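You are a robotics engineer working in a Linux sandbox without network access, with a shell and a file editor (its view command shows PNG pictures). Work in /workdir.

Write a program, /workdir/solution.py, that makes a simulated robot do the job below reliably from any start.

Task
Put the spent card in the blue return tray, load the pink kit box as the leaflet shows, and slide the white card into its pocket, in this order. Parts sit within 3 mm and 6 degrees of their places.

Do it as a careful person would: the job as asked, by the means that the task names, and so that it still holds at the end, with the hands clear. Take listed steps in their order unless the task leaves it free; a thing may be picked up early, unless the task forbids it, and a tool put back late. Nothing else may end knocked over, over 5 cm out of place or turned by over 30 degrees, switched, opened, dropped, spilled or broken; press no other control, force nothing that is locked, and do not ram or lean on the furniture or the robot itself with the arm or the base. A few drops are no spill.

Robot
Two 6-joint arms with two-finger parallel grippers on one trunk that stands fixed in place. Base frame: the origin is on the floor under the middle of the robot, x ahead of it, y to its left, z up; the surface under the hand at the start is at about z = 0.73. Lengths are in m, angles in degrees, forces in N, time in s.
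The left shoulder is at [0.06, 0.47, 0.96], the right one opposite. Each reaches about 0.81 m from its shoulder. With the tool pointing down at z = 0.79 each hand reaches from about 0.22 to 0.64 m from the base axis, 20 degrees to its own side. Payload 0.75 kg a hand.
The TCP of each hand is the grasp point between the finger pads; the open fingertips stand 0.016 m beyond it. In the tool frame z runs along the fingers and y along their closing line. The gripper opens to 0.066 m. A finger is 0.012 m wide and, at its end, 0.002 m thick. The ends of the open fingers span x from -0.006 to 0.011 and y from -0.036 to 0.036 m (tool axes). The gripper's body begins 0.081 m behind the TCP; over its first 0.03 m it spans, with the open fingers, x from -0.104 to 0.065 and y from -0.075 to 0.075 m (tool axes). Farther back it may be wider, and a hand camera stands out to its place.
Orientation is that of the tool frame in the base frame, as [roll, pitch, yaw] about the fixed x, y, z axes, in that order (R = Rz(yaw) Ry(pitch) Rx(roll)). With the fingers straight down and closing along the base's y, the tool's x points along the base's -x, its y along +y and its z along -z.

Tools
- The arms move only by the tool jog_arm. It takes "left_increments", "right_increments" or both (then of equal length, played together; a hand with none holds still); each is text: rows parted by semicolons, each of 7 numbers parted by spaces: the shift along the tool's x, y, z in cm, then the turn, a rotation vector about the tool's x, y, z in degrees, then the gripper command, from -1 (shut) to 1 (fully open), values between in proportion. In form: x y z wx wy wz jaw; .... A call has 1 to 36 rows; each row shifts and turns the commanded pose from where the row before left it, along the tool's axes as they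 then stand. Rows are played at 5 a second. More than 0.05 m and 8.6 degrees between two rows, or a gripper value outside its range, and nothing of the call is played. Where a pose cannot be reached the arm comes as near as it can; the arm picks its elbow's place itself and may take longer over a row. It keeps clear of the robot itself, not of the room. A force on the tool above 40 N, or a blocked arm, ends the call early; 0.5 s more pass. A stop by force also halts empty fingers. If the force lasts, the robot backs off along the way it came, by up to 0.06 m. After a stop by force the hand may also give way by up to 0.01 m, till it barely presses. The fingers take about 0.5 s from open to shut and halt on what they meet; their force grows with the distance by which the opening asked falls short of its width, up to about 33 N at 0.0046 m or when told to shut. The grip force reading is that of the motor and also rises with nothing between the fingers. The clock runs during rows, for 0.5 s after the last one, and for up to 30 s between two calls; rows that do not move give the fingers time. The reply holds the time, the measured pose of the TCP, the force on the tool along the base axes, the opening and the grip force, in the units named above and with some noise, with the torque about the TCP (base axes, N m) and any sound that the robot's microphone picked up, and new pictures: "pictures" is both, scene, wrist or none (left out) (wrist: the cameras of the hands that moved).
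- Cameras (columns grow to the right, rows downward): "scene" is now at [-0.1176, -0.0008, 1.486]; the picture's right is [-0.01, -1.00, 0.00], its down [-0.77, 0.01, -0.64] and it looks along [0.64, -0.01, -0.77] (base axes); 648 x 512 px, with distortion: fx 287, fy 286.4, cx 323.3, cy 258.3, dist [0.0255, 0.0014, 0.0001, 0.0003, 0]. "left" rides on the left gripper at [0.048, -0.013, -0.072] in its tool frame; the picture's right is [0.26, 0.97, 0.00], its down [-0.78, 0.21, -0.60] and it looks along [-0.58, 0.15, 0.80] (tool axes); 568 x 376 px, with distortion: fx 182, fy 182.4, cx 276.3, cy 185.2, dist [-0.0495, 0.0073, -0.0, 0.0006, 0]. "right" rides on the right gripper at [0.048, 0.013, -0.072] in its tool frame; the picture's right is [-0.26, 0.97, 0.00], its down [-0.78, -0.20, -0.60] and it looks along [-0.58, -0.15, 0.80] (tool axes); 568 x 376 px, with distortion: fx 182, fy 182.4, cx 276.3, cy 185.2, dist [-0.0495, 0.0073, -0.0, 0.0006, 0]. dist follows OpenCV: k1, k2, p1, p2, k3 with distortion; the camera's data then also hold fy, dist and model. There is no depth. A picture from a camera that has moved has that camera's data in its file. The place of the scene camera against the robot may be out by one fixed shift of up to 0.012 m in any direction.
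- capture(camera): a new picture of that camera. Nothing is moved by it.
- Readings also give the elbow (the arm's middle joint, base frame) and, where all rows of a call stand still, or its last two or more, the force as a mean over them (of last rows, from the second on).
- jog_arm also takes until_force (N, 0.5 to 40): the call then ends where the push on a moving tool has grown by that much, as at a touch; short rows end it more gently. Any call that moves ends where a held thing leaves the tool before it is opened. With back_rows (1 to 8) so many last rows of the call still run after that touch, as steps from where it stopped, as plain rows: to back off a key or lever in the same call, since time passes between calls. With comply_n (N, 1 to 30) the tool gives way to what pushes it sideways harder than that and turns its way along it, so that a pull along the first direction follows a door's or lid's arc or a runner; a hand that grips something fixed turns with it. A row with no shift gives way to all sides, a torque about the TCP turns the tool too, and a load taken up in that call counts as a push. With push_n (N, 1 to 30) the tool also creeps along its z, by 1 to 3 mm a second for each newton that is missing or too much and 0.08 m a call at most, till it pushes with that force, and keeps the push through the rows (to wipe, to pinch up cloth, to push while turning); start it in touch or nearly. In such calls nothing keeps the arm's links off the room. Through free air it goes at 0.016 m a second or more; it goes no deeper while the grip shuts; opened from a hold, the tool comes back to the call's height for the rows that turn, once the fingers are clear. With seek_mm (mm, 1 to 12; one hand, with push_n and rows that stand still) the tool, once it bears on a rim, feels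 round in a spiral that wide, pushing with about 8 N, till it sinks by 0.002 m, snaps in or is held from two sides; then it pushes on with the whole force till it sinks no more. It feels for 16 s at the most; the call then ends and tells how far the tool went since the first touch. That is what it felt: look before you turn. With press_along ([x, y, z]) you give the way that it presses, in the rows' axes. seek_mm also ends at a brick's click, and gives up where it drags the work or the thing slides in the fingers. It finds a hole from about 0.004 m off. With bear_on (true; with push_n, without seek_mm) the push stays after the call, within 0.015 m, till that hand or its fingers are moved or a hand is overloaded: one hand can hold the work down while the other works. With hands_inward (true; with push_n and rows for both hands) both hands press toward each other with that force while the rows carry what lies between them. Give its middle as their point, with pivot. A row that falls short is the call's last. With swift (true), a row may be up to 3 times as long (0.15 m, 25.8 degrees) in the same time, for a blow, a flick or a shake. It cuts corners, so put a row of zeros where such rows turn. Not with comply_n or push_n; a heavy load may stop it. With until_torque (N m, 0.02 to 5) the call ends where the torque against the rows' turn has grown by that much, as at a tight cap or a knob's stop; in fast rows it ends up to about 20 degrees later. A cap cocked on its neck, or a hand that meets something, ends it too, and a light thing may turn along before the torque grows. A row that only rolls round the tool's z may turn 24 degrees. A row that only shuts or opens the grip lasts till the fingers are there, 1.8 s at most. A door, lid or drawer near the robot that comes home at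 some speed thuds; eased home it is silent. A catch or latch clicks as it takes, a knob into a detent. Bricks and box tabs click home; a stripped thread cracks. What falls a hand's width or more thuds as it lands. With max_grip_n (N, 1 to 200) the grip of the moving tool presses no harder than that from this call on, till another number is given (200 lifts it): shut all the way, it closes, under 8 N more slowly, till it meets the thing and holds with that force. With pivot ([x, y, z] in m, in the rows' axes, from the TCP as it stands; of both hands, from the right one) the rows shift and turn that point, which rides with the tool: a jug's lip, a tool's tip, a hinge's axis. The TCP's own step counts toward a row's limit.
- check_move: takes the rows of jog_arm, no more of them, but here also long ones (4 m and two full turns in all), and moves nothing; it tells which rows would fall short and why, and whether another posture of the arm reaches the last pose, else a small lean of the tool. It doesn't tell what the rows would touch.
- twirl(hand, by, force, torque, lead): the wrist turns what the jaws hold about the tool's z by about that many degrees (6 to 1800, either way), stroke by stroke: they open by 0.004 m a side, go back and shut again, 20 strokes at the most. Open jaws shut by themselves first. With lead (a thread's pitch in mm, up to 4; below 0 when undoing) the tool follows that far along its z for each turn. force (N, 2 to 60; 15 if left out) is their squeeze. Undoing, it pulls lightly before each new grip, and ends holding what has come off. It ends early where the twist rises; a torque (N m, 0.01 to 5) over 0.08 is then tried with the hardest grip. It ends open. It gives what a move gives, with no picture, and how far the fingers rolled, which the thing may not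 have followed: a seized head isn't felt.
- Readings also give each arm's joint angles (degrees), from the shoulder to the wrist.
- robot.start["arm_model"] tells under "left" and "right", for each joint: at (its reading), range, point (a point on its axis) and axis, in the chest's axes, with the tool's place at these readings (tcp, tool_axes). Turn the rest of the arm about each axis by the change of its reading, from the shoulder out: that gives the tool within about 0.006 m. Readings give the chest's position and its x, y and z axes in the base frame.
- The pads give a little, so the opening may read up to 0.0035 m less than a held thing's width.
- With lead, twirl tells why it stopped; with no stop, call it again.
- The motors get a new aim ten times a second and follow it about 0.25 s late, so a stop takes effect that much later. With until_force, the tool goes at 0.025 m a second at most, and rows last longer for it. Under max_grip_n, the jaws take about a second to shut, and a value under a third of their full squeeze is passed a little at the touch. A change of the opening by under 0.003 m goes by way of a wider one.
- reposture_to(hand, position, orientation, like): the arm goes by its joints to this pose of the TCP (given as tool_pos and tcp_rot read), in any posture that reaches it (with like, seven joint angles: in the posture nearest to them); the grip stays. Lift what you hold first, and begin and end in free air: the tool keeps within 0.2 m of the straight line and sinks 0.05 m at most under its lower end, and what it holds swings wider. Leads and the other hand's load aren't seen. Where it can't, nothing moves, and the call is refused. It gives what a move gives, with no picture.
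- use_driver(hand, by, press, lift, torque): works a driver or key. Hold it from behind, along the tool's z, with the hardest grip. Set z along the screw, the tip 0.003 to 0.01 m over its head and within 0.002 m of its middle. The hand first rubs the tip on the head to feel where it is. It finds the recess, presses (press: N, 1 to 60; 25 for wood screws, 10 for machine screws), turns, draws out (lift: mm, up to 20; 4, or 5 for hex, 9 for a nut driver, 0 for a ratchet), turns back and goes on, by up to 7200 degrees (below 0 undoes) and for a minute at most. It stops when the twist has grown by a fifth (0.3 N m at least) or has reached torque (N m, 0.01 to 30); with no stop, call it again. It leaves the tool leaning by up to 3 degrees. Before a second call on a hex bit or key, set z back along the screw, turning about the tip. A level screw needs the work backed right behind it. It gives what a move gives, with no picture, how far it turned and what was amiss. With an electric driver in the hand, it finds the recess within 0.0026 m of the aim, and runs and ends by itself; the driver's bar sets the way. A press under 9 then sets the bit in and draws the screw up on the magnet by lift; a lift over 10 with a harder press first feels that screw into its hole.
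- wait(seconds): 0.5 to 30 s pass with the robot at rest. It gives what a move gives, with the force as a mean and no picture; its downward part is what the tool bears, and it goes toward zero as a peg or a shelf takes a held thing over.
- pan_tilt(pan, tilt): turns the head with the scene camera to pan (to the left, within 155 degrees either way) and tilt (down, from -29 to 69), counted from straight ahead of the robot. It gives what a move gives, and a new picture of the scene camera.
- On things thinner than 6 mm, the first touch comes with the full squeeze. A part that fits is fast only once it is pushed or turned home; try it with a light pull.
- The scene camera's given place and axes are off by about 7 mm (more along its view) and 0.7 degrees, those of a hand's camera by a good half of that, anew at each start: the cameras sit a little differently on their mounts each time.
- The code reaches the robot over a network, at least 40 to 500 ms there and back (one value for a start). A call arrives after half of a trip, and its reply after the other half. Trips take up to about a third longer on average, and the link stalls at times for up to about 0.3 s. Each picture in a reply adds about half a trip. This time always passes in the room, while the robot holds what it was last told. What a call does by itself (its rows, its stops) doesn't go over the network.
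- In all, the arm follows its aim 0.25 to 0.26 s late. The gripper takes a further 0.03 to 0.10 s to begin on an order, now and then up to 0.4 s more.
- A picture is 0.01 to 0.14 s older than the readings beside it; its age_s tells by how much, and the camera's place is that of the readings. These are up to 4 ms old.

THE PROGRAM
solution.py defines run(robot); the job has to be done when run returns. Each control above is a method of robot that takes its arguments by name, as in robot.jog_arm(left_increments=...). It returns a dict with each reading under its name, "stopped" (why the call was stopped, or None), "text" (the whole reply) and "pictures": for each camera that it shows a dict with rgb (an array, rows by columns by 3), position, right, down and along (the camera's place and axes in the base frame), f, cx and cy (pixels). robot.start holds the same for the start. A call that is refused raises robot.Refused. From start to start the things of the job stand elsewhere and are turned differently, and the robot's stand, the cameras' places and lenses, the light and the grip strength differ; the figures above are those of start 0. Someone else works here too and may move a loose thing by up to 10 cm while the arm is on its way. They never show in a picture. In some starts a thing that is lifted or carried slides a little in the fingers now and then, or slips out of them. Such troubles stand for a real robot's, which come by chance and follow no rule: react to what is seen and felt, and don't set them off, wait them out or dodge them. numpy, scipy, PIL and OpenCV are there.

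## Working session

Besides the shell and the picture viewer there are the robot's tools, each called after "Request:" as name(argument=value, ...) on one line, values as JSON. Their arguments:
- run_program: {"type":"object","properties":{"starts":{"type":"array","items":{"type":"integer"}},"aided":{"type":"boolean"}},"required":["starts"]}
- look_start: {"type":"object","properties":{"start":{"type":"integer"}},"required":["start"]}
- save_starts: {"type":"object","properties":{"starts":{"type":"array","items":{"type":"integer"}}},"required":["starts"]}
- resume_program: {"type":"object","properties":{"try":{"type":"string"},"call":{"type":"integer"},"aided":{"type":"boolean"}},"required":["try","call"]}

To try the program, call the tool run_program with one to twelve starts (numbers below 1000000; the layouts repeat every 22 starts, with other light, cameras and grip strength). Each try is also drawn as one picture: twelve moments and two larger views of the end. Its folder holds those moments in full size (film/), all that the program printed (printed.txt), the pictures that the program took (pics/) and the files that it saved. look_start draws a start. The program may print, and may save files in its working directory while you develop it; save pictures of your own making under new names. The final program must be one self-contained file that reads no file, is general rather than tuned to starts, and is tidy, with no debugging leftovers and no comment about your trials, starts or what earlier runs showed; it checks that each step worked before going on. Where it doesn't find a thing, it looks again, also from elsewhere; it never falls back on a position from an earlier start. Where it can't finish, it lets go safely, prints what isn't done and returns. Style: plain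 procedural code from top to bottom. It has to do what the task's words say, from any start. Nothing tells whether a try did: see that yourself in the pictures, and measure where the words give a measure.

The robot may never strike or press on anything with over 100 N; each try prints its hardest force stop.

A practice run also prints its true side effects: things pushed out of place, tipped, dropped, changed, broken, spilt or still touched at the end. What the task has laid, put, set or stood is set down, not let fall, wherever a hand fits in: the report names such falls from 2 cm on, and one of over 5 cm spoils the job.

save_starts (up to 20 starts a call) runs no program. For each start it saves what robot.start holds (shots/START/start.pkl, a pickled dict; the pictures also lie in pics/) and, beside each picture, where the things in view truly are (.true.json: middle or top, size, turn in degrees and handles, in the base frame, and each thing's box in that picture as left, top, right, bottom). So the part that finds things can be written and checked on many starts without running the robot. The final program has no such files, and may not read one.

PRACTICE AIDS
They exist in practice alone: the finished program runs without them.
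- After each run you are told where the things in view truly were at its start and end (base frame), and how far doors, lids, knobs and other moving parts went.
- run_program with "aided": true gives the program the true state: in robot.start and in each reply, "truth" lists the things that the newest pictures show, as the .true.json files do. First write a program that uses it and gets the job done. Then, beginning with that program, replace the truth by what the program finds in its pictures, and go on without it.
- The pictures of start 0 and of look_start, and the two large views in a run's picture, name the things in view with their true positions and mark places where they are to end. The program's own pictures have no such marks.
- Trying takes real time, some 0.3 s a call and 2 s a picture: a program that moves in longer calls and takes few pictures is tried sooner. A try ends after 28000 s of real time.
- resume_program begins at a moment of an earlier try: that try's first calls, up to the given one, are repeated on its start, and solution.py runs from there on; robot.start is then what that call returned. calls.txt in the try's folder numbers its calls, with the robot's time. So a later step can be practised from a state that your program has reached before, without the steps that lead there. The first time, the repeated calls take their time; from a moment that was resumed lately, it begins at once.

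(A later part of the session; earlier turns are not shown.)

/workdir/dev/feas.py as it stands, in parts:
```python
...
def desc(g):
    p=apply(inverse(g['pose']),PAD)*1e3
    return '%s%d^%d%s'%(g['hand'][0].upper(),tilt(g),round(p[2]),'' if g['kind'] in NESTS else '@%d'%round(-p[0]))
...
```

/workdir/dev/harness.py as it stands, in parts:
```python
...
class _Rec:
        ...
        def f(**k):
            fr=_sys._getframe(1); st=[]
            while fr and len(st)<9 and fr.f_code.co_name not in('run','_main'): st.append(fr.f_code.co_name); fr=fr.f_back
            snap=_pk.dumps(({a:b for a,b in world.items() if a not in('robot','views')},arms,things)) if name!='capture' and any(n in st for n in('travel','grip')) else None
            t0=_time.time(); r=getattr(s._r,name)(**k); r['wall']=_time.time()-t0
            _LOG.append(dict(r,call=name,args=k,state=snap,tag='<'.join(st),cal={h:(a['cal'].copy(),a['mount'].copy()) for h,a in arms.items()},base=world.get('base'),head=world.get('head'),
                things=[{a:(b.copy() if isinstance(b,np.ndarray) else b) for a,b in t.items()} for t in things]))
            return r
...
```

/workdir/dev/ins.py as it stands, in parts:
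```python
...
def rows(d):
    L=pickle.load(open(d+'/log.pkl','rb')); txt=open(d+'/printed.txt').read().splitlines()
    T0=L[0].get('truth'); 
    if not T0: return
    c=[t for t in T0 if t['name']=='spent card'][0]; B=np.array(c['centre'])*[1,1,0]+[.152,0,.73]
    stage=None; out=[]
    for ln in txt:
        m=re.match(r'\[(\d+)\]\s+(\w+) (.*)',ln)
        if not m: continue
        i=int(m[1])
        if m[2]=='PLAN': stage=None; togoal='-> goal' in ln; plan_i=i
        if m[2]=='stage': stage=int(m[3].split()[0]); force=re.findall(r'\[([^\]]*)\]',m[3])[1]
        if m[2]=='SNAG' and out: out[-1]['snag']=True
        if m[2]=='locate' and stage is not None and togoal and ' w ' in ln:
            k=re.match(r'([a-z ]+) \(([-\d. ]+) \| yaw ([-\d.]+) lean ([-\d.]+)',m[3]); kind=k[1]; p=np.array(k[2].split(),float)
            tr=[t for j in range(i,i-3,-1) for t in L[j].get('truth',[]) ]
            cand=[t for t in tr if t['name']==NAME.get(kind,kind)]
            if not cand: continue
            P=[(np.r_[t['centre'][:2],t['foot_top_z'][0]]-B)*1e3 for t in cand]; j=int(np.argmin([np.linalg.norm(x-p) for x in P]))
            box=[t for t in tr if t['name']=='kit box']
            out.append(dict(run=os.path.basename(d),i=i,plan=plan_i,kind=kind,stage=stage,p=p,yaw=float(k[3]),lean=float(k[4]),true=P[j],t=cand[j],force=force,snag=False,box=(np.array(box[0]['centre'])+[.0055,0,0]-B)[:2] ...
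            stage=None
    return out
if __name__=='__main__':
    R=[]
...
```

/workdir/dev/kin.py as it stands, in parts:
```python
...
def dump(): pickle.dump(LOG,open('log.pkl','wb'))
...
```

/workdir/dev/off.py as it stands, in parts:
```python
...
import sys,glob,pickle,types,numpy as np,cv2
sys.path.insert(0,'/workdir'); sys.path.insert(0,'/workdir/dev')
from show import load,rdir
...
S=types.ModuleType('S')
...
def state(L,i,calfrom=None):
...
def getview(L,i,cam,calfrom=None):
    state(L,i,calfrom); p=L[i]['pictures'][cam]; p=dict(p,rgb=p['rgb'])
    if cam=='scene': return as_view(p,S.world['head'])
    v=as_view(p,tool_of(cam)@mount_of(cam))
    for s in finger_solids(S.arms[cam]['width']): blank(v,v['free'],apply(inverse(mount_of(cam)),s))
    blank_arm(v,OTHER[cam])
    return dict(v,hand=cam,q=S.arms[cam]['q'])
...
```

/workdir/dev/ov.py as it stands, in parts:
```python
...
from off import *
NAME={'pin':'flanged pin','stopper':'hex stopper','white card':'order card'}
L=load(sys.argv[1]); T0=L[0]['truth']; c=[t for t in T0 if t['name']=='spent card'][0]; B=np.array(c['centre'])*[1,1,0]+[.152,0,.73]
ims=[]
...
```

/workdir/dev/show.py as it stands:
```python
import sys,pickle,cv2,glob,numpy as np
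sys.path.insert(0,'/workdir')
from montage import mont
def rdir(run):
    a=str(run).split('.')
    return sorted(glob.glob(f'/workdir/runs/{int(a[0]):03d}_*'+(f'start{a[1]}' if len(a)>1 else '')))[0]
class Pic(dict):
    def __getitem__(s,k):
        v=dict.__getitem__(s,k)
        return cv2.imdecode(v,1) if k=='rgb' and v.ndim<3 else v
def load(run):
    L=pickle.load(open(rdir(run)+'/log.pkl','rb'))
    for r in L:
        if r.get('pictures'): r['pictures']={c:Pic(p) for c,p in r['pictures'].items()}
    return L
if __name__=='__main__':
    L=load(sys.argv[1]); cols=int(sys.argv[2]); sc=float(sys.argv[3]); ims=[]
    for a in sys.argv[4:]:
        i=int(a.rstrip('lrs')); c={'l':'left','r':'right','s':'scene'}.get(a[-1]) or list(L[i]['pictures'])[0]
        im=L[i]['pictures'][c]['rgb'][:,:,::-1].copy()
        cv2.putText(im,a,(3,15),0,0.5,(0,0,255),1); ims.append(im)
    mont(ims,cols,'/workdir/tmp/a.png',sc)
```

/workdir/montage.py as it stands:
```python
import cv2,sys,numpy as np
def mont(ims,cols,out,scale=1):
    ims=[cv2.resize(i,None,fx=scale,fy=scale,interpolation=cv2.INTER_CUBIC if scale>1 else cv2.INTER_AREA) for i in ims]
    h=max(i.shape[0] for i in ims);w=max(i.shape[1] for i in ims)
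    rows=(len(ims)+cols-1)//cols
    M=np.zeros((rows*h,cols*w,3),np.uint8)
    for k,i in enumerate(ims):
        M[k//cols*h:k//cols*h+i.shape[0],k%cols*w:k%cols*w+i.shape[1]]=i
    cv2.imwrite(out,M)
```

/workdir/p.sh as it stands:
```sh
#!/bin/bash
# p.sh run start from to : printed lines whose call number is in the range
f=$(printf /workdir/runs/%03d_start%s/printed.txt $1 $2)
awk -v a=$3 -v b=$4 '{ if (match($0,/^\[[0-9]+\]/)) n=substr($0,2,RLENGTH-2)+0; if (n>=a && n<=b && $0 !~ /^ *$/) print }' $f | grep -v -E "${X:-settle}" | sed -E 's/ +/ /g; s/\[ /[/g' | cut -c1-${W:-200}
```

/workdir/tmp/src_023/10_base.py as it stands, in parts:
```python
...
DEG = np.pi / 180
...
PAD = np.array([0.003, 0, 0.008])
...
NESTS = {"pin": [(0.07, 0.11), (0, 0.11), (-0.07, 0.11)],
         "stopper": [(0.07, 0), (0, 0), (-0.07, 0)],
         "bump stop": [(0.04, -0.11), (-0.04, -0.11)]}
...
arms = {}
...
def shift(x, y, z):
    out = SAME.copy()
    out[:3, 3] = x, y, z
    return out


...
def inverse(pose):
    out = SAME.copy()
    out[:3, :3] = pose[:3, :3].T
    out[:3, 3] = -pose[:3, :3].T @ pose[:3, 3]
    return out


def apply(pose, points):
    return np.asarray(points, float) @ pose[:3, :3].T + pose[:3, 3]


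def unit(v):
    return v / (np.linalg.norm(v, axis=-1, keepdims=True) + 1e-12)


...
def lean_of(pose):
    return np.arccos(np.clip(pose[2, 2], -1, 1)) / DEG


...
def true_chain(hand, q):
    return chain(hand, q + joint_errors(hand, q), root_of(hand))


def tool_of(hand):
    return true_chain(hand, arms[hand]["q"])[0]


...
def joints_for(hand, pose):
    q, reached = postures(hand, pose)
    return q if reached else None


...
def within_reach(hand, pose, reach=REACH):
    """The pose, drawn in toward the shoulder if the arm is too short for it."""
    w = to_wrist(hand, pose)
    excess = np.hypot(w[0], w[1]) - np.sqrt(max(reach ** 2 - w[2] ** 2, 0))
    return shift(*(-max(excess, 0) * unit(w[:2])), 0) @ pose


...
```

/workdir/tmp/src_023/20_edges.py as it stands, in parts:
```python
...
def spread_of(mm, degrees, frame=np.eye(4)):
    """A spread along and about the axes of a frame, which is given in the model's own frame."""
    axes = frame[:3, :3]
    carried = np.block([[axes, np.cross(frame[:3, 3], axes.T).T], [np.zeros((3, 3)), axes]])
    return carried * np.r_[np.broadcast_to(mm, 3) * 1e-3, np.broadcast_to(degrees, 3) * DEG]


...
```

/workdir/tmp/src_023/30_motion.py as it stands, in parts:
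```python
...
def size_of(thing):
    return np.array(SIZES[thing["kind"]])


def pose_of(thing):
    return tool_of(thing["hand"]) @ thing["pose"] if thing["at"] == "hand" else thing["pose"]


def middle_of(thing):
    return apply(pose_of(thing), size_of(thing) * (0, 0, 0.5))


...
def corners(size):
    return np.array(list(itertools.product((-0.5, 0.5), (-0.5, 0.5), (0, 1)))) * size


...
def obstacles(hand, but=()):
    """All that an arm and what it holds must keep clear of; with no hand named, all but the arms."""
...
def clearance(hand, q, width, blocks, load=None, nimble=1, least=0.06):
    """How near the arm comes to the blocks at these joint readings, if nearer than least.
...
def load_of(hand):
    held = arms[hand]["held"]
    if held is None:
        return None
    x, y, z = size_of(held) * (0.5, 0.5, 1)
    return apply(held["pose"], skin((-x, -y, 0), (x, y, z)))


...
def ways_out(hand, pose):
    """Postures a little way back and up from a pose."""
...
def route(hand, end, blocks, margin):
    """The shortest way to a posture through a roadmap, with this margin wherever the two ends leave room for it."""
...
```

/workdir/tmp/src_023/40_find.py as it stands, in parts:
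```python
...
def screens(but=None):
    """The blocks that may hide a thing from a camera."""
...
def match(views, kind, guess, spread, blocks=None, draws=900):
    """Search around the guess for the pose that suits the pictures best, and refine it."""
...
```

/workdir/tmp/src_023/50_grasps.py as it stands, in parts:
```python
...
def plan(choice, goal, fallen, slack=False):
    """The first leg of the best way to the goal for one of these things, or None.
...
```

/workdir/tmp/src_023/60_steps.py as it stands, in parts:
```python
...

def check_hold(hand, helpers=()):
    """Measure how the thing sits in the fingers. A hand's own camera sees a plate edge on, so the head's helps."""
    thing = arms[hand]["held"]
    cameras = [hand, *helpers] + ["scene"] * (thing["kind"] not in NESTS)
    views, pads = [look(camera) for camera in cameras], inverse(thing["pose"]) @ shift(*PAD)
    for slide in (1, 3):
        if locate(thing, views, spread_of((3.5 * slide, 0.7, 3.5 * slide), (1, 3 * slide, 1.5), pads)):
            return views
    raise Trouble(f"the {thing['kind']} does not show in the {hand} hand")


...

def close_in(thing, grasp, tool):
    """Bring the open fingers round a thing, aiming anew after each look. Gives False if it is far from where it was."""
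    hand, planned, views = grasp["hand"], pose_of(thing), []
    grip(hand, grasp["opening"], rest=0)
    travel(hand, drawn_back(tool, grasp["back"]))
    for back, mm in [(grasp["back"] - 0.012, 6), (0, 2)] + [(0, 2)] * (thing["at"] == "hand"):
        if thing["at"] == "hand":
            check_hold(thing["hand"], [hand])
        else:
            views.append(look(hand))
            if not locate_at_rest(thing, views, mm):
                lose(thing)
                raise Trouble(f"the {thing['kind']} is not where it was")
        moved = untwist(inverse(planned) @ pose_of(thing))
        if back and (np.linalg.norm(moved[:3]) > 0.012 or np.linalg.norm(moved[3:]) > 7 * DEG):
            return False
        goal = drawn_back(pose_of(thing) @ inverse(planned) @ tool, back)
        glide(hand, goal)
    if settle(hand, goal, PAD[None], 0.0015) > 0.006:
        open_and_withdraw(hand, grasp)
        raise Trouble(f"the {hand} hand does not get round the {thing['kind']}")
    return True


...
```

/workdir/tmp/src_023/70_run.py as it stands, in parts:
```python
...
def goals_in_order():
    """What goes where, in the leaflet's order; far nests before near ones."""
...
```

View /workdir/tmp/a.png

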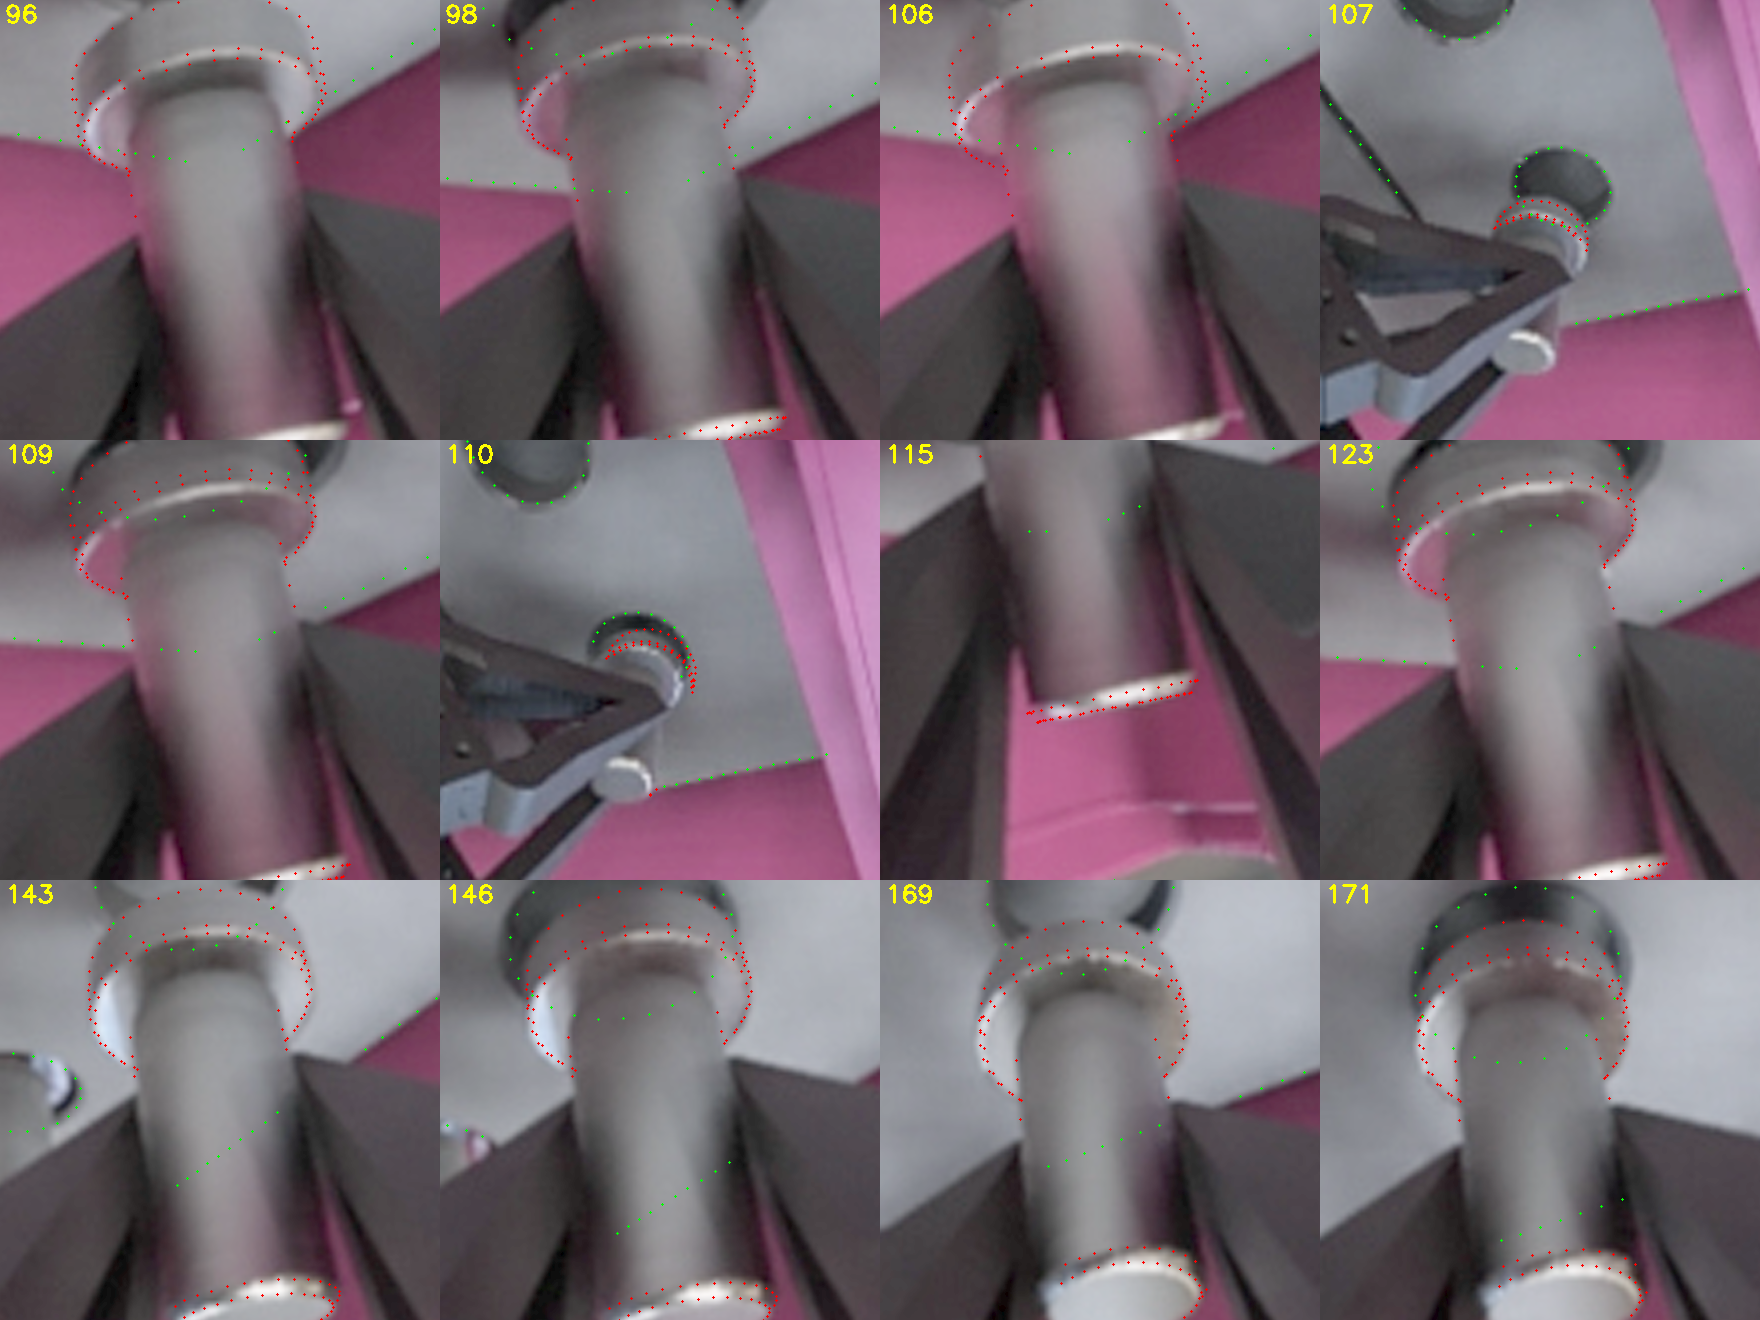

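```bash
cd /workdir && cat > dev/hold.py <<'EOF'
"""replay the in-hand fits of logged carries with other priors"""
import sys,os,time; sys.path.insert(0,'/workdir/dev')
from off import *
NAME={'pin':'flanged pin','stopper':'hex stopper','white card':'order card'}
def carries(run,kinds):
    L=load(run); T0=L[0]['truth']; c=[t for t in T0 if t['name']=='spent card'][0]; B=np.array(c['centre'])*[1,1,0]+[.152,0,.73]
    out=[]; i=0; box=np.zeros(2)
    while i<len(L):
        r=L[i]
        for t in r.get('truth') or []:
            if t['name']=='kit box': box=(np.array(t['centre'])+[.0055,0,0]-B)[:2]
        held=[t for t in r.get('things',[]) if t['at']=='hand' and t['kind'] in kinds]
        if r['call']=='capture' and 'check_hold' in r['tag'] and held and 'close_in' not in r['tag']:
            j=i
            while j+1<len(L) and L[j+1]['call']=='capture' and 'check_hold' in L[j+1]['tag'] and list(L[j+1]['pictures'])[0] not in [list(L[k]['pictures'])[0] for k in range(i,j+1)]: j+=1
            first='check_hold<take<' in r['tag']
            if first or not out: out.append([])
            tr=[t for k in range(i,j+1) for t in L[k].get('truth') or [] if t['name']==NAME.get(held[0]['kind'],held[0]['kind'])]
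            out[-1].append(dict(ks=list(range(i,j+1)),held=held[0],tr=[(np.r_[t['centre'][:2],t['foot_top_z'][0]]-B-np.r_[box,0],t) for t in tr]))
            i=j
        i+=1
    return L,out
def sp(s,pads): return spread_of((3.5*s,0.7*min(s*2,1),3.5*s),(min(s*2,1),3*s,1.5*min(s*2,1)),pads)
def step(views,thing,first,V):
    pads=inverse(thing['pose'])@shift(*PAD); P=pose_of(thing); scr=screens(thing)
    m=lambda s,spin=True:(match_any_spin if spin else match)(views,thing['kind'],P,sp(s,pads),scr)
    if V=='old' or first: f=m(1); f=f if f['clear']>.4 else m(3)
    else:
        s,margin=V; f=m(s,False); g=m(1,False); f['other']=g['clear']
        if g['clear']>f['clear']+margin: f=dict(g,switched=f['clear'])
    if f['clear']>.3: thing['pose']=inverse(tool_of(thing['hand']))@f['pose']
    return f
def replay(run,kinds,VS):
    L,C=carries(run,kinds); R=[]
    for c in C:
        poses={V:c[0]['held']['pose'].copy() for V in VS}
        for n,lk in enumerate(c):
            j=next(k for k in range(lk['ks'][-1]+1,len(L)) if L[k]['call']!='capture')
            views=[getview(L,k,list(L[k]['pictures'])[0],j) for k in lk['ks']]; thing=S.arms[lk['held']['hand']]['held']
            row=dict(run=run,i=lk['ks'][-1],kind=thing['kind'],n=n,views=len(views),tag=L[lk['ks'][0]]['tag'],hand=thing['hand'],tilt=180-lean_of(tool_of(thing['hand'])))
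            for V in VS:
                thing['pose']=poses[V]; f=step(views,thing,n==0,V); poses[V]=thing['pose']; P=pose_of(thing)
                if lk['tr']:
                    p,t=min(lk['tr'],key=lambda a:np.linalg.norm(a[0]-P[:3,3])); mid=middle_of(thing)
                    e=np.r_[mid[:2]-p[:2],(apply(P,corners(size_of(thing)*[.7,.7,1]))[:,2].min() if thing['kind'] in NESTS else apply(P,corners(size_of(thing)))[:,2].min())-p[2]]*1e3
                    row[V]=dict(e=e,z=p[2],clear=f['clear'],other=f.get('other'),switched=f.get('switched'),ray=unit(P[:3,3]-views[0]['pose'][:3,3]),tl=(lean_of(P),t['tilt']))
            if VS[0] in row: R.append(row)
    return R
if __name__=='__main__':
    VS=['old',(.25,.05),(.12,.05)]; R=[]
    for run in sys.argv[3:]: R+=replay(run,sys.argv[2].split(','),VS)
    pickle.dump(R,open(sys.argv[1],'wb'))
EOF
export OPENBLAS_NUM_THREADS=1; time (timeout 560 python3 dev/hold.py tmp/h1.pkl "pin,stopper,bump stop" 25.111 25.116 25.118 25.119 25.124 & timeout 560 python3 dev/hold.py tmp/h2.pkl "pin,stopper,bump stop" 23.90 23.91 23.98 23.101 23.106 23.107; wait); ls -la tmp/h?.pkl
```

```text
-rw-r--r-- 1 agent agent 215579 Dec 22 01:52 tmp/h1.pkl
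-rw-r--r-- 1 agent agent 248928 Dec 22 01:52 tmp/h2.pkl
real	3m1.777s
user	5m38.439s
sys	0m1.656s
```

```bash
cd /workdir && cat > dev/hold2.py <<'EOF'
import pickle,numpy as np,sys
np.set_printoptions(suppress=True,precision=1,linewidth=200)
R=[r for f in sys.argv[1:] for r in pickle.load(open(f,'rb'))]
VS=[k for k in R[0] if isinstance(R[0][k],dict)]
for kind in sorted({r['kind'] for r in R}):
  for name,sel in (('above 1 view',lambda r,z:.107<z<.145 and r['views']==1),('above 2 views',lambda r,z:.107<z<.145 and r['views']>1),('rim',lambda r,z:.1<z<=.107),('in',lambda r,z:.08<z<=.1)):
    Q=[r for r in R if r['kind']==kind and 'lower' in r['tag'] and sel(r,r[VS[0]]['z'])]
    if not Q: continue
    s='%-9s %-13s n%3d '%(kind,name,len(Q))
    for V in VS:
        E=np.array([r[V]['e'] for r in Q]); H=np.array([r[V]['ray'][:2]/np.linalg.norm(r[V]['ray'][:2]) for r in Q])
        al=(E[:,:2]*H).sum(1); ac=E[:,0]*H[:,1]-E[:,1]*H[:,0]; d=np.hypot(al,ac)
        s+='| al %+.1f±%.1f ac ±%.1f z %+.1f±%.1f >2.5:%2d sw%2d '%(al.mean(),al.std(),np.sqrt((ac**2).mean()),E[:,2].mean(),E[:,2].std(),(d>2.5).sum(),sum(r[V]['switched'] is not None for r in Q))
    print(s)
EOF
python3 dev/hold2.py tmp/h1.pkl tmp/h2.pkl
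```

```text
bump stop above 1 view  n 45 | al +0.3±0.8 ac ±0.7 z +0.2±1.2 >2.5: 1 sw 0 | al +0.3±0.7 ac ±0.7 z +0.4±1.2 >2.5: 0 sw 3 | al +0.4±0.7 ac ±0.7 z +0.3±1.4 >2.5: 0 sw 4 
bump stop above 2 views n 39 | al -0.0±0.9 ac ±0.8 z +0.5±0.6 >2.5: 0 sw 0 | al -0.0±0.8 ac ±0.8 z +0.6±0.7 >2.5: 0 sw 1 | al -0.0±0.8 ac ±0.8 z +0.6±0.8 >2.5: 0 sw 1 
bump stop rim           n 30 | al -0.5±1.2 ac ±0.7 z -0.2±0.7 >2.5: 2 sw 0 | al -0.4±0.9 ac ±0.7 z -0.1±0.9 >2.5: 1 sw 1 | al -0.4±0.9 ac ±0.7 z -0.2±0.9 >2.5: 1 sw 1 
bump stop in            n 23 | al +0.1±0.8 ac ±0.7 z +0.2±1.8 >2.5: 1 sw 0 | al +0.1±0.5 ac ±0.7 z +0.4±2.1 >2.5: 0 sw 1 | al +0.2±0.6 ac ±0.7 z +0.3±2.2 >2.5: 0 sw 2 
pin       above 1 view  n 99 | al +0.6±1.6 ac ±1.0 z +0.9±1.3 >2.5:16 sw 0 | al +0.9±1.6 ac ±1.0 z +0.7±1.4 >2.5:19 sw 7 | al +0.7±1.7 ac ±1.0 z +0.9±1.3 >2.5:21 sw18 
pin       above 2 views n 25 | al +0.3±1.6 ac ±0.6 z +1.1±0.6 >2.5: 3 sw 0 | al +0.3±1.4 ac ±0.6 z +1.2±1.0 >2.5: 3 sw 1 | al +0.2±1.3 ac ±0.6 z +1.2±0.8 >2.5: 3 sw 3 
pin       rim           n 42 | al +0.2±1.2 ac ±1.1 z +0.7±0.9 >2.5: 6 sw 0 | al +0.2±1.4 ac ±1.1 z +0.6±1.0 >2.5: 5 sw 4 | al +0.1±1.0 ac ±1.0 z +0.8±0.9 >2.5: 4 sw 6 
pin       in            n 36 | al +0.2±2.1 ac ±1.1 z +0.3±1.2 >2.5: 4 sw 0 | al +0.5±2.0 ac ±1.1 z +0.6±1.4 >2.5: 3 sw 6 | al +0.6±2.0 ac ±1.1 z +0.6±1.1 >2.5: 4 sw10 
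stopper   above 1 view  n 70 | al -0.2±0.9 ac ±0.6 z +0.9±0.7 >2.5: 0 sw 0 | al -0.1±0.8 ac ±0.6 z +1.0±0.7 >2.5: 0 sw 2 | al -0.0±0.9 ac ±0.6 z +0.9±0.8 >2.5: 0 sw 8 
stopper   above 2 views n 47 | al -0.5±0.7 ac ±0.7 z +0.9±0.6 >2.5: 0 sw 0 | al -0.4±0.7 ac ±0.7 z +1.0±0.6 >2.5: 0 sw 1 | al -0.5±0.7 ac ±0.7 z +1.0±0.7 >2.5: 1 sw 1 
stopper   rim           n 44 | al -1.1±1.0 ac ±0.8 z +0.9±0.8 >2.5: 7 sw 0 | al -1.1±1.0 ac ±0.8 z +0.9±0.7 >2.5: 7 sw 1 | al -1.0±1.0 ac ±0.8 z +0.9±0.7 >2.5: 7 sw 1 
stopper   in            n 33 | al -0.7±1.0 ac ±0.7 z +0.5±0.9 >2.5: 0 sw 0 | al -0.8±1.0 ac ±0.7 z +0.6±0.8 >2.5: 0 sw 5 | al -0.4±1.0 ac ±0.6 z +0.4±1.0 >2.5: 0 sw 7 
```

```bash
cd /workdir && cat > dev/desc.py <<'EOF'
import sys,re,glob,os,numpy as np,pickle
np.set_printoptions(suppress=True,precision=1,linewidth=200)
R=[]
for d in sorted(glob.glob('/workdir/runs/*')):
    if int(os.path.basename(d)[:3])<int(sys.argv[1]) or not os.path.exists(d+'/log.pkl'): continue
    kind=None;last=None;steers=[];cur=None
    for ln in open(d+'/printed.txt'):
        m=re.match(r'\[(\d+)\]\s+(\w+) (.*)',ln)
        if not m: continue
        if m[2]=='PLAN': kind=re.match(r'([a-z ]+) \(',m[3])[1] if '-> goal' in ln and 'carry' in ln else None; n=0
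        if kind not in('pin','stopper','bump stop'): continue
        vec=lambda k=0:np.array(re.findall(r'\[([^\]]*)\]',m[3])[k].replace(',',' ').split(),float)
        if m[2]=='settle': last=vec(); steers=[]; ns+=1
        if m[2]=='steer': steers.append(m[3])
        if m[2]=='stage' and m[3][0]=='0': ns=0
        if m[2]=='stage' and m[3][0]=='1':
            cur=dict(run=os.path.basename(d)[1:].replace('_start','.'),i=int(m[1]),kind=kind,n=n,settled=last,ns=ns,end=vec(),f=vec(1),steer=steers[0],el=int(re.search(r'el (\d+)',m[3])[1]),snag=False); R.append(cur); n+=1
        if m[2]=='SNAG': cur['snag']=True
        if m[2]=='PLAN': ns=0
pickle.dump(R,open('/workdir/tmp/desc.pkl','wb'))
for kind in('pin','stopper','bump stop'):
    Q=[r for r in R if r['kind']==kind]; d=np.array([np.hypot(*r['settled'][:2]) for r in Q]); s=np.array([r['snag'] for r in Q]); n=np.array([r['n'] for r in Q])
    print(kind,len(Q),'settle resid',np.percentile(d,[25,50,75,90]),'| snag by resid',[(a,b,'%d/%d'%(s[(d>=a)&(d<b)].sum(),((d>=a)&(d<b)).sum())) for a,b in((0,.6),(.6,1),(1,1.4),(1.4,9))],'| by try',['%d/%d'%(s[n==k].sum(),(n==k).sum()) for k in range(6)])
    t=np.array([float(re.search(r'tilt ([\d.]+)',r['steer'])[1]) for r in Q]); print('   wrist-only share',(t<3.5).mean(),'snag|wrist %d/%d'%(s[t<3.5].sum(),(t<3.5).sum()),'snag|glide %d/%d'%(s[t>=3.5].sum(),(t>=3.5).sum()),'settled z',np.percentile([r['settled'][2] for r in Q],[10,50,90]))
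if len(sys.argv)>2:
  for r in R:
    if r['kind']==sys.argv[2]: print(r['run'],r['i'],r['n'],r['ns'],r['settled'],r['end'],r['steer'],'SNAG'*r['snag'])
EOF
python3 dev/desc.py 23 "bump stop" | cut -c1-220; grep -n "NEST_RADIUS\|NEST_FLOOR" src/*.py | head -3
```

```text
pin 56 settle resid [0.5 0.7 1.  1.2] | snag by resid [(0, 0.6, '11/22'), (0.6, 1, '6/21'), (1, 1.4, '3/9'), (1.4, 9, '1/4')] | by try ['12/35', '5/12', '4/5', '0/4', '0/0', '0/0']
   wrist-only share 1.0 snag|wrist 21/56 snag|glide 0/0 settled z [-2.4 -0.4  1.6]
stopper 71 settle resid [0.5 0.7 1.  1.2] | snag by resid [(0, 0.6, '10/22'), (0.6, 1, '15/29'), (1, 1.4, '12/19'), (1.4, 9, '1/1')] | by try ['15/34', '7/15', '7/7', '4/7', '4/4', '1/4']
   wrist-only share 0.9577464788732394 snag|wrist 37/68 snag|glide 1/3 settled z [-1.6  0.1  1.9]
bump stop 52 settle resid [0.4 0.6 0.9 1.1] | snag by resid [(0, 0.6, '12/24'), (0.6, 1, '11/19'), (1, 1.4, '7/9'), (1.4, 9, '0/0')] | by try ['11/23', '6/11', '6/6', '3/6', '3/3', '1/3']
   wrist-only share 0.9807692307692307 snag|wrist 30/51 snag|glide 0/1 settled z [-2.  -0.4  1.3]
23.101 356 0 2 [ 0.7 -0.9  2.8] [ 0.3 -0.3  1.2]  tilt 0.0 el 41 
23.101 375 0 1 [ 0.6 -0.2  2.3] [1.5 0.7 2.1]  tilt 1.9 el 46 
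23.106 324 0 2 [ 0.1  0.4 -0.2] [1.  0.6 3.2]  tilt 0.7 el 31 
23.106 345 0 3 [-0.9 -0.2  1. ] [ 1.8  1.2 10.9]  tilt 0.6 el 30 SNAG
23.106 357 1 1 [ 0.1 -0.5 -1.1] [ 1.  -0.6  2. ]  tilt 3.7 el 22 
23.107 403 0 1 [ 0.2 -0.3  0.8] [0.3 0.8 1.1]  tilt 0.4 el 41 
23.107 426 0 3 [-0.4 -0.4  0.5] [-0.2  0.8  2. ]  tilt 0.3 el 34 
23.90 304 0 1 [-0.8  0.8  0.6] [ 2.1  1.5 10.7]  tilt 0.6 el 41 SNAG
23.90 317 1 1 [ 0.  -0.6  0.5] [0.8 0.4 2. ]  tilt 1.6 el 38 
23.90 341 0 2 [-1.1 -0.5 -0.3] [ 1.6  0.7 10.1]  tilt 1.5 el 44 SNAG
23.90 352 1 1 [0.1 0.2 1.3] [ 1.   0.3 11.1]  tilt 3.0 el 40 SNAG
23.90 359 2 1 [-0.1  0.1  0.5] [ 1.9 -0.  11. ]  tilt 2.5 el 40 SNAG
23.90 366 3 1 [ 0.7  0.  -1.2] [-0.8 -0.3  2. ]  tilt 2.9 el 41 
23.91 337 0 2 [ 0.2  0.5 -3.6] [ 2.6  1.3 10.7]  tilt 0.9 el 41 SNAG
23.91 349 1 2 [-0.8 -0.1  0.1] [1.2 1.  2. ]  tilt 0.3 el 37 
23.91 370 0 1 [-0.4  0.4  1.9] [0.7 1.1 3.1]  tilt 1.5 el 49 
23.98 315 0 2 [ 0.1 -0.7 -1.3] [ 2.1  1.1 12.3]  tilt 1.8 el 52 SNAG
23.98 327 1 2 [-0.1 -0.2 -0.3] [ 2.7  1.6 11.7]  tilt 2.3 el 49 SNAG
23.98 336 2 3 [-0.6 -0.9 -0.4] [ 3.4  2.4 11.1]  tilt 2.3 el 50 SNAG
23.98 343 3 1 [-0.6 -0.6 -2.2] [ 1.4  2.4 11.2]  tilt 2.2 el 50 SNAG
23.98 351 4 2 [-0.   0.9  1.2] [ 2.2  2.3 11.1]  tilt 2.2 el 49 SNAG
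23.98 360 5 3 [-0.3 -0.2 -0.3] [ 1.  -1.   1.4]  tilt 2.9 el 50 
23.98 399 0 2 [ 0.1 -0.3 -0.5] [ 2.5  1.5 12.2]  tilt 1.9 el 54 SNAG
23.98 410 1 1 [0.9 0.6 1.2] [ 2.   1.5 11.6]  tilt 2.6 el 51 SNAG
23.98 417 2 1 [ 0.2 -0.1 -2. ] [ 2.2  0.8 11.4]  tilt 2.4 el 51 SNAG
23.98 425 3 1 [-0.5 -0.  -0.4] [-0.5 -0.3  2. ]  tilt 2.7 el 51 
25.111 304 0 1 [ 0.1 -0.8  0.7] [1.9 1.9 9.6]  tilt 0.5 el 37 SNAG
25.111 316 1 2 [ 0.2  0.6 -1.7] [0.9 0.3 2.1]  tilt 1.3 el 32 
25.111 352 0 2 [ 1.2 -0.5  1.2] [ 2.1  1.7 11. ]  tilt 1.7 el 46 SNAG
25.111 363 1 1 [0.7 0.2 0.8] [ 1.1  0.8 10.9]  tilt 2.9 el 43 SNAG
25.111 370 2 1 [0.5 0.1 2. ] [ 2.   1.5 11.8]  tilt 2.3 el 43 SNAG
25.111 377 3 1 [-0.8  0.5 -2.4] [-0.6  1.  10.5]  tilt 2.8 el 44 SNAG
25.111 384 4 1 [ 0.3 -0.9 -0.9] [ 1.8  2.  10.8]  tilt 2.2 el 44 SNAG
25.111 391 5 1 [-0.1  0.1  0.1] [ 0.5 -0.3  0.9]  tilt 2.3 el 44 
25.116 309 0 2 [ 1.1  0.6 -0.8] [ 1.7  0.9 11. ]  tilt 0.4 el 40 SNAG
25.116 320 1 1 [0.2 0.1 1.4] [ 2.3  1.4 10.7]  tilt 1.6 el 36 SNAG
25.116 327 2 1 [-0.8  0.3 -2.3] [2.9 1.5 9.9]  tilt 1.5 el 35 SNAG
25.116 335 3 2 [ 0.2  0.2 -1.8] [0.7 2.1 9.8]  tilt 1.6 el 35 SNAG
25.116 342 4 1 [ 0.6 -0.3 -1.4] [ 3.5  4.2 11.7]  tilt 1.2 el 36 SNAG
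25.116 351 5 3 [ 0.2 -0.1 -1.6] [1.8 0.3 9.6]  tilt 1.6 el 36 SNAG
25.116 363 0 2 [ 0.5  0.5 -1. ] [1.1 0.6 9.2]  tilt 0.5 el 38 SNAG
25.116 374 1 1 [0.4 0.2 0.1] [ 2.5  1.3 10.7]  tilt 1.3 el 34 SNAG
25.116 382 2 2 [ 0.4 -0.2 -1.6] [ 2.9  0.5 10. ]  tilt 1.1 el 34 SNAG
25.116 390 3 2 [-0.9 -0.5 -0.7] [-0.8 -0.   1.1]  tilt 1.6 el 34 
25.116 415 0 2 [-0.3 -0.3 -2.9] [ 1.6  0.7 -0.5]  tilt 2.0 el 43 
25.118 315 0 2 [-0.2  0.3 -1.1] [-0.2 -1.1  1.7]  tilt 2.4 el 43 
25.118 339 0 3 [-0.1 -0.5 -1.3] [-0.5 -0.4 -1.8]  tilt 1.2 el 40 
25.119 429 0 1 [-0.6  0.9 -0.5] [1.7 0.8 5.8]  tilt 0.7 el 37 SNAG
25.119 440 1 1 [-0.2 -0.  -0.5] [ 0.7 -0.3 -1.2]  tilt 0.3 el 34 
25.119 468 0 2 [-1.1  0.6 -0.9] [-0.1  0.8  1.9]  tilt 1.6 el 47 
25.124 291 0 3 [-0.6  0.3  0. ] [1.2 0.7 1. ]  tilt 0.1 el 39 
25.124 309 0 1 [-0.7 -0.5  0.1] [-0.1  0.3  1.8]  tilt 1.5 el 44 
src/10_base.py:37:NEST_FLOOR = {"pin": 0.094, "stopper": 0.097, "bump stop": 0.094}
src/10_base.py:38:NEST_RADIUS = {"pin": 0.0158, "stopper": 0.0149, "bump stop": 0.0209}
src/20_edges.py:194:            rim = ring(NEST_RADIUS[kind], FOAM, NEST, 24, kind == "stopper")
```

```bash
cd /workdir && cat > dev/push2.py <<'EOF'
import sys,os; sys.path.insert(0,'/workdir/dev')
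from off import *
R=pickle.load(open('/workdir/tmp/desc.pkl','rb')); cur=None; out=[]
for r in R:
    if r['run']!=cur: cur=r['run']; L=load(cur)
    i=r['i']; ks=[k for k in (i-1,i) if 'descend' in L[k]['tag']]; h=[t for t in L[i]['things'] if t['at']=='hand'][0]['hand']
    z=[L[k][h+'_tool_pos'][2]*1e3 for k in ks]; f=[L[k][h+'_contact_force'][2] for k in ks]
    out.append((r['kind'],len(ks),r['end'][2]+z[0]-z[-1],r['end'][2],f[0],f[-1],r['snag']))
for kind in ('pin','stopper','bump stop'):
    Q=[o for o in out if o[0]==kind]
    print(kind,'in after 2nd: first miss',np.sort([o[2] for o in Q if not o[6] and o[1]==2]).round(0)); 
    print('   snag: first miss',np.percentile([o[2] for o in Q if o[6]],[0,10,50,90]),'force 1',np.percentile([o[4] for o in Q if o[6]],[10,50,90]),'force 2',np.percentile([o[5] for o in Q if o[6]],[10,50,90]))
EOF
export OPENBLAS_NUM_THREADS=1; python3 dev/push2.py; cat > dev/way.py <<'EOF'
import sys,os,time; sys.path.insert(0,'/workdir/dev')
from off import *
L=load('25.116'); state(L,165,166); t=S.arms['right']['held']; S.arms['right']['jaw']=-1.
goal=[g for g in goals_in_order() if g['kind']=='pin'][2]
_,g,tool,place=plan([t],goal,False)
pose=within_reach('right',shift(0,0,place['lift']+.014)@tool,.585); end=joints_for('right',pose); q=S.arms['right']['q']
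B=obstacles('right'); ld=load_of('right')
print(q/DEG,end/DEG,[clearance('right',x,.019,B,ld) for x in(q,end)])
print('ways out',[(np.round(true_chain('right',x)[0][:3,3]*1e3).tolist(),round(clearance('right',x,.019,B,ld)*1e3)) for x in ways_out('right',tool_of('right'))])
for m in (.028,.018,.01):
    t0=time.time(); print(m,[route('right',end,B,m) is not None for _ in range(8)],time.time()-t0)
EOF
python3 dev/way.py
```

```text
pin in after 2nd: first miss [ 2.  2.  2.  2.  3.  3.  3.  3.  3.  3.  3.  4.  5.  6.  8. 10. 11. 11. 12. 13. 13. 13.]
   snag: first miss [ 5.83  6.75 10.92 12.85] force 1 [ 3.3  7.1 10.8] force 2 [ 7.9 12.  15.2]
stopper in after 2nd: first miss [2. 2. 2. 2. 2. 2. 2. 2. 2. 2. 2. 3. 3. 3. 3. 3. 3. 4. 5. 7. 7. 8. 8.]
   snag: first miss [ 6.21  7.39  9.62 10.71] force 1 [1.66 5.05 8.06] force 2 [ 5.91  8.65 12.8 ]
bump stop in after 2nd: first miss [ 2.  2.  2.  2.  2.  2.  3.  3.  3.  3.  4.  4.  4.  6.  6.  7. 10.]
   snag: first miss [ 6.32 10.21 11.26 12.16] force 1 [ 6.36  8.5  12.2 ] force 2 [11.29 14.9  21.29]
[ 57.68  14.64 134.01 -47.3   23.1  104.7 ] [ 49.83  51.15  41.6   15.96  62.01 -31.01] [np.float64(0.007548892559096104), np.float64(0.02599874912967781)]
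ways out [([-219.0, -172.0, 82.0], 8), ([-219.0, -172.0, 107.0], 20), ([-219.0, -172.0, 147.0], 47), ([-219.0, -172.0, 197.0], 53), ([-219.0, -172.0, 267.0], 60), ([-231.0, -172.0, 94.0], 5), ([-231.0, -172.0, 109.0], 15), ([-231.0, -172.0, 134.0], 36), ([-231.0, -172.0, 174.0], 60), ([-231.0, -172.0, 224.0], 60), ([-231.0, -172.0, 294.0], 60), ([-247.0, -173.0, 131.0], 27), ([-247.0, -173.0, 146.0], 42), ([-247.0, -173.0, 171.0], 60), ([-247.0, -173.0, 211.0], 60), ([-247.0, -173.0, 261.0], 60), ([-247.0, -173.0, 331.0], 60)]
0.028 [False, False, False, False, False, False, False, False] 1.5551173686981201
0.018 [False, False, False, False, True, False, False, False] 1.593390703201294
0.01 [False, True, False, False, False, False, False, False] 1.9734594821929932
```

```bash
cd /workdir && X="settle|steer|part\?" W=200 ./p.sh 25 111 392 452 | sed 's/ lag .*//' | head -50; export OPENBLAS_NUM_THREADS=1; python3 dev/show.py 25.111 3 0.8 406 416 446
```

```text
[393] locate bump stop (-39.9 -110.5 94.3 | yaw -10.0 lean 1.5) moved [-0.01 -0.29 0.34 -0.14 -0.09 0.04] 57 0.82 0.83 (149, 0.89) w 37.6
[397] seat bump stop 2 [('(0.4 -0.3 0.0 | yaw -0.0 lean 0.6)', '0.74'), ('(0.3 -0.4 0.1 | yaw 0.0 lean 1.1)', '0.74'), ('(0.4 -0.5 0.1 | yaw -0.1 lean 1.0)', '0.74')]
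[397] truth [([-36, -109, 94], -51.0, 0), ([44, -109, 94], 33.0, 0)]
[397] PLAN divider (66.3 436.8 7.9 | yaw -14.8 lean 1.5) -12.6 left take [-95. 0. 80.] (-26.5 459.0 96.6 | yaw 164.5 lean 156.0) -> goal (0.0 -55.0 74.0 | yaw 0.0 lean 0.0)
[400] locate stand (43.0 379.3 -1.3 | yaw -14.6 lean 0.1) moved [-7.73 -11.56 -1.31 -0.09 0. 0.24] 59 0.77 0.48 ('nobox', 0) 
[400] PLAN divider (55.6 427.7 6.6 | yaw -14.6 lean 1.4) -13.1 left take [-95. 0. 80.] (-37.2 449.6 95.2 | yaw 164.8 lean 156.1) -> goal (0.0 -55.0 74.0 | yaw 0.0 lean 0.0)
[402] locate stand (46.7 391.1 -2.4 | yaw -14.5 lean 0.2) moved [0.62 12.35 -1. -0.08 0.04 0.06] 87 0.91 0.40 ('nobox', 0) 
[402] PLAN divider (59.3 439.5 5.5 | yaw -14.5 lean 1.3) -12.8 left take [-95. 0. 80.] (-33.5 461.4 94.2 | yaw 164.9 lean 156.1) -> goal (0.0 -55.0 74.0 | yaw 0.0 lean 0.0)
[404] locate stand (44.1 381.3 -2.9 | yaw -14.7 lean 0.2) moved [-0.11 -10.12 -0.58 -0.01 -0.03 -0.15] 55 0.75 0.57 ('nobox', 0) 
[406] locate stand (46.5 389.8 -2.7 | yaw -14.5 lean 0.3) moved [0.21 8.9 0.23 -0.11 0.02 0.19] 168 0.93 0.39 ('nobox', 0) 
Setback: the divider is not where it was.
[406] SETBACK 758.9
[406] truth [([68, 438, 8], -105.0, 0), ([55, 390, 8], -105.0, 0)]
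[412] stand [('(45.4 390.4 0.8 | yaw -14.3 lean 0.0)', '0.71'), ('(45.3 390.4 0.8 | yaw -14.1 lean 0.0)', '0.70'), ('(33.2 383.6 0.8 | yaw 75.1 lean 0.0)', '0.45')]
[412] plate divider () [0.94 0.96 0.38]
[412] plate divider () [0.94 0.38]
[412] plate white card () [0.83]
[412] PLAN divider (57.8 438.9 8.8 | yaw -14.3 lean 1.5) -12.9 left take [-95. 0. 80.] (-35.3 460.3 97.3 | yaw 165.0 lean 156.0) -> goal (0.0 -55.0 74.0 | yaw 0.0 lean 0.0)
[414] locate stand (43.0 382.7 0.4 | yaw -14.7 lean 0.1) moved [-0.4 -8.01 -0.45 -0.01 -0.05 -0.35] 65 0.72 0.78 ('nobox', 0) 
[416] locate stand (46.3 389.9 -1.9 | yaw -14.4 lean 0.1) moved [1.32 7.71 -2.27 -0.07 0.07 0.27] 160 0.81 0.38 ('nobox', 0) 
Setback: the divider is not where it was.
[416] SETBACK 792.0
[416] truth [([68, 438, 8], -105.0, 0), ([55, 390, 8], -105.0, 0)]
[422] stand [('(45.3 390.3 0.6 | yaw -14.2 lean 0.0)', '0.62'), ('(45.4 390.2 0.6 | yaw -14.2 lean 0.0)', '0.62'), ('(33.3 383.4 1.2 | yaw 75.2 lean 0.0)', '0.46')]
[422] plate divider () [0.95 0.96 0.38]
[422] plate divider () [0.95 0.38]
[422] plate white card () [0.84]
[422] PLAN divider (57.6 438.7 8.6 | yaw -14.2 lean 1.5) -13.9 left take [-95. 0. 66.] (-35.5 460.3 83.1 | yaw 165.1 lean 156.0) -> goal (0.0 -55.0 90.0 | yaw 0.0 lean 0.0)
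[424] locate stand (43.0 382.0 0.2 | yaw -14.5 lean 0.1) moved [-0.15 -8.6 -0.42 -0.04 -0.03 -0.33] 72 0.67 0.74 ('nobox', 0) 
[426] locate stand (46.2 389.9 -2.0 | yaw -14.3 lean 0.2) moved [1.1 8.45 -2.17 -0.08 0.07 0.2 ] 167 0.83 0.40 ('nobox', 0) 
Setback: the divider is not where it was.
[426] SETBACK 826.6
[426] truth [([68, 438, 8], -105.0, 0), ([55, 390, 8], -105.0, 0)]
[432] stand [('(45.5 390.1 0.6 | yaw -14.2 lean 0.1)', '0.66'), ('(47.7 399.6 0.4 | yaw -13.9 lean 0.0)', '0.49'), ('(38.6 403.0 3.6 | yaw 75.7 lean 0.1)', '0.42')]
[432] plate divider () [0.96 0.96 0.33]
[432] plate divider () [0.96 0.33]
[432] plate white card () [0.86]
[432] PLAN divider (57.8 438.6 8.6 | yaw -14.2 lean 1.4) -13.6 left take [-95. 0. 80.] (-35.3 459.9 97.1 | yaw 165.1 lean 156.0) -> goal (0.0 -55.0 74.0 | yaw 0.0 lean 0.0)
[434] locate stand (43.4 381.4 -0.6 | yaw -14.5 lean 0.1) moved [0.13 -8.96 -1.24 -0.08 0.02 -0.27] 72 0.72 0.73 ('nobox', 0) 
[436] locate stand (46.5 389.5 -2.5 | yaw -14.2 lean 0.2) moved [0.99 8.64 -1.86 -0.03 0.02 0.27] 168 0.85 0.36 ('nobox', 0) 
Setback: the divider is not where it was.
[436] SETBACK 859.4
[436] truth [([68, 438, 8], -105.0, 0), ([55, 390, 8], -105.0, 0)]
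[442] stand [('(45.4 390.2 0.2 | yaw -14.0 lean 0.0)', '0.64'), ('(33.2 383.4 1.1 | yaw 75.2 lean 0.0)', '0.49'), ('(47.9 399.7 -0.6 | yaw -12.1 lean 0.0)', '0.46')]
[442] plate divider () [0.95 0.96 0.34]
[442] plate divider () [0.95 0.34]
[442] plate white card () [0.83]
[442] PLAN divider (57.6 438.7 8.2 | yaw -14.0 lean 1.5) -14.6 left take [-95. 0. 66.] (-35.5 460.0 82.8 | yaw 165.3 lean 156.0) -> goal (0.0 -55.0 90.0 | yaw 0.0 lean 0.0)
[444] locate stand (43.5 383.2 -0.9 | yaw -14.4 lean 0.1) moved [-0.23 -7.22 -1.09 -0.05 -0.01 -0.36] 72 0.70 0.74 ('nobox', 0) 
[446] locate stand (46.2 390.0 -2.4 | yaw -14.4 lean 0.2) moved [0.93 7.23 -1.51 -0.11 0.08 0.02] 163 0.82 0.41 ('nobox', 0) 
```

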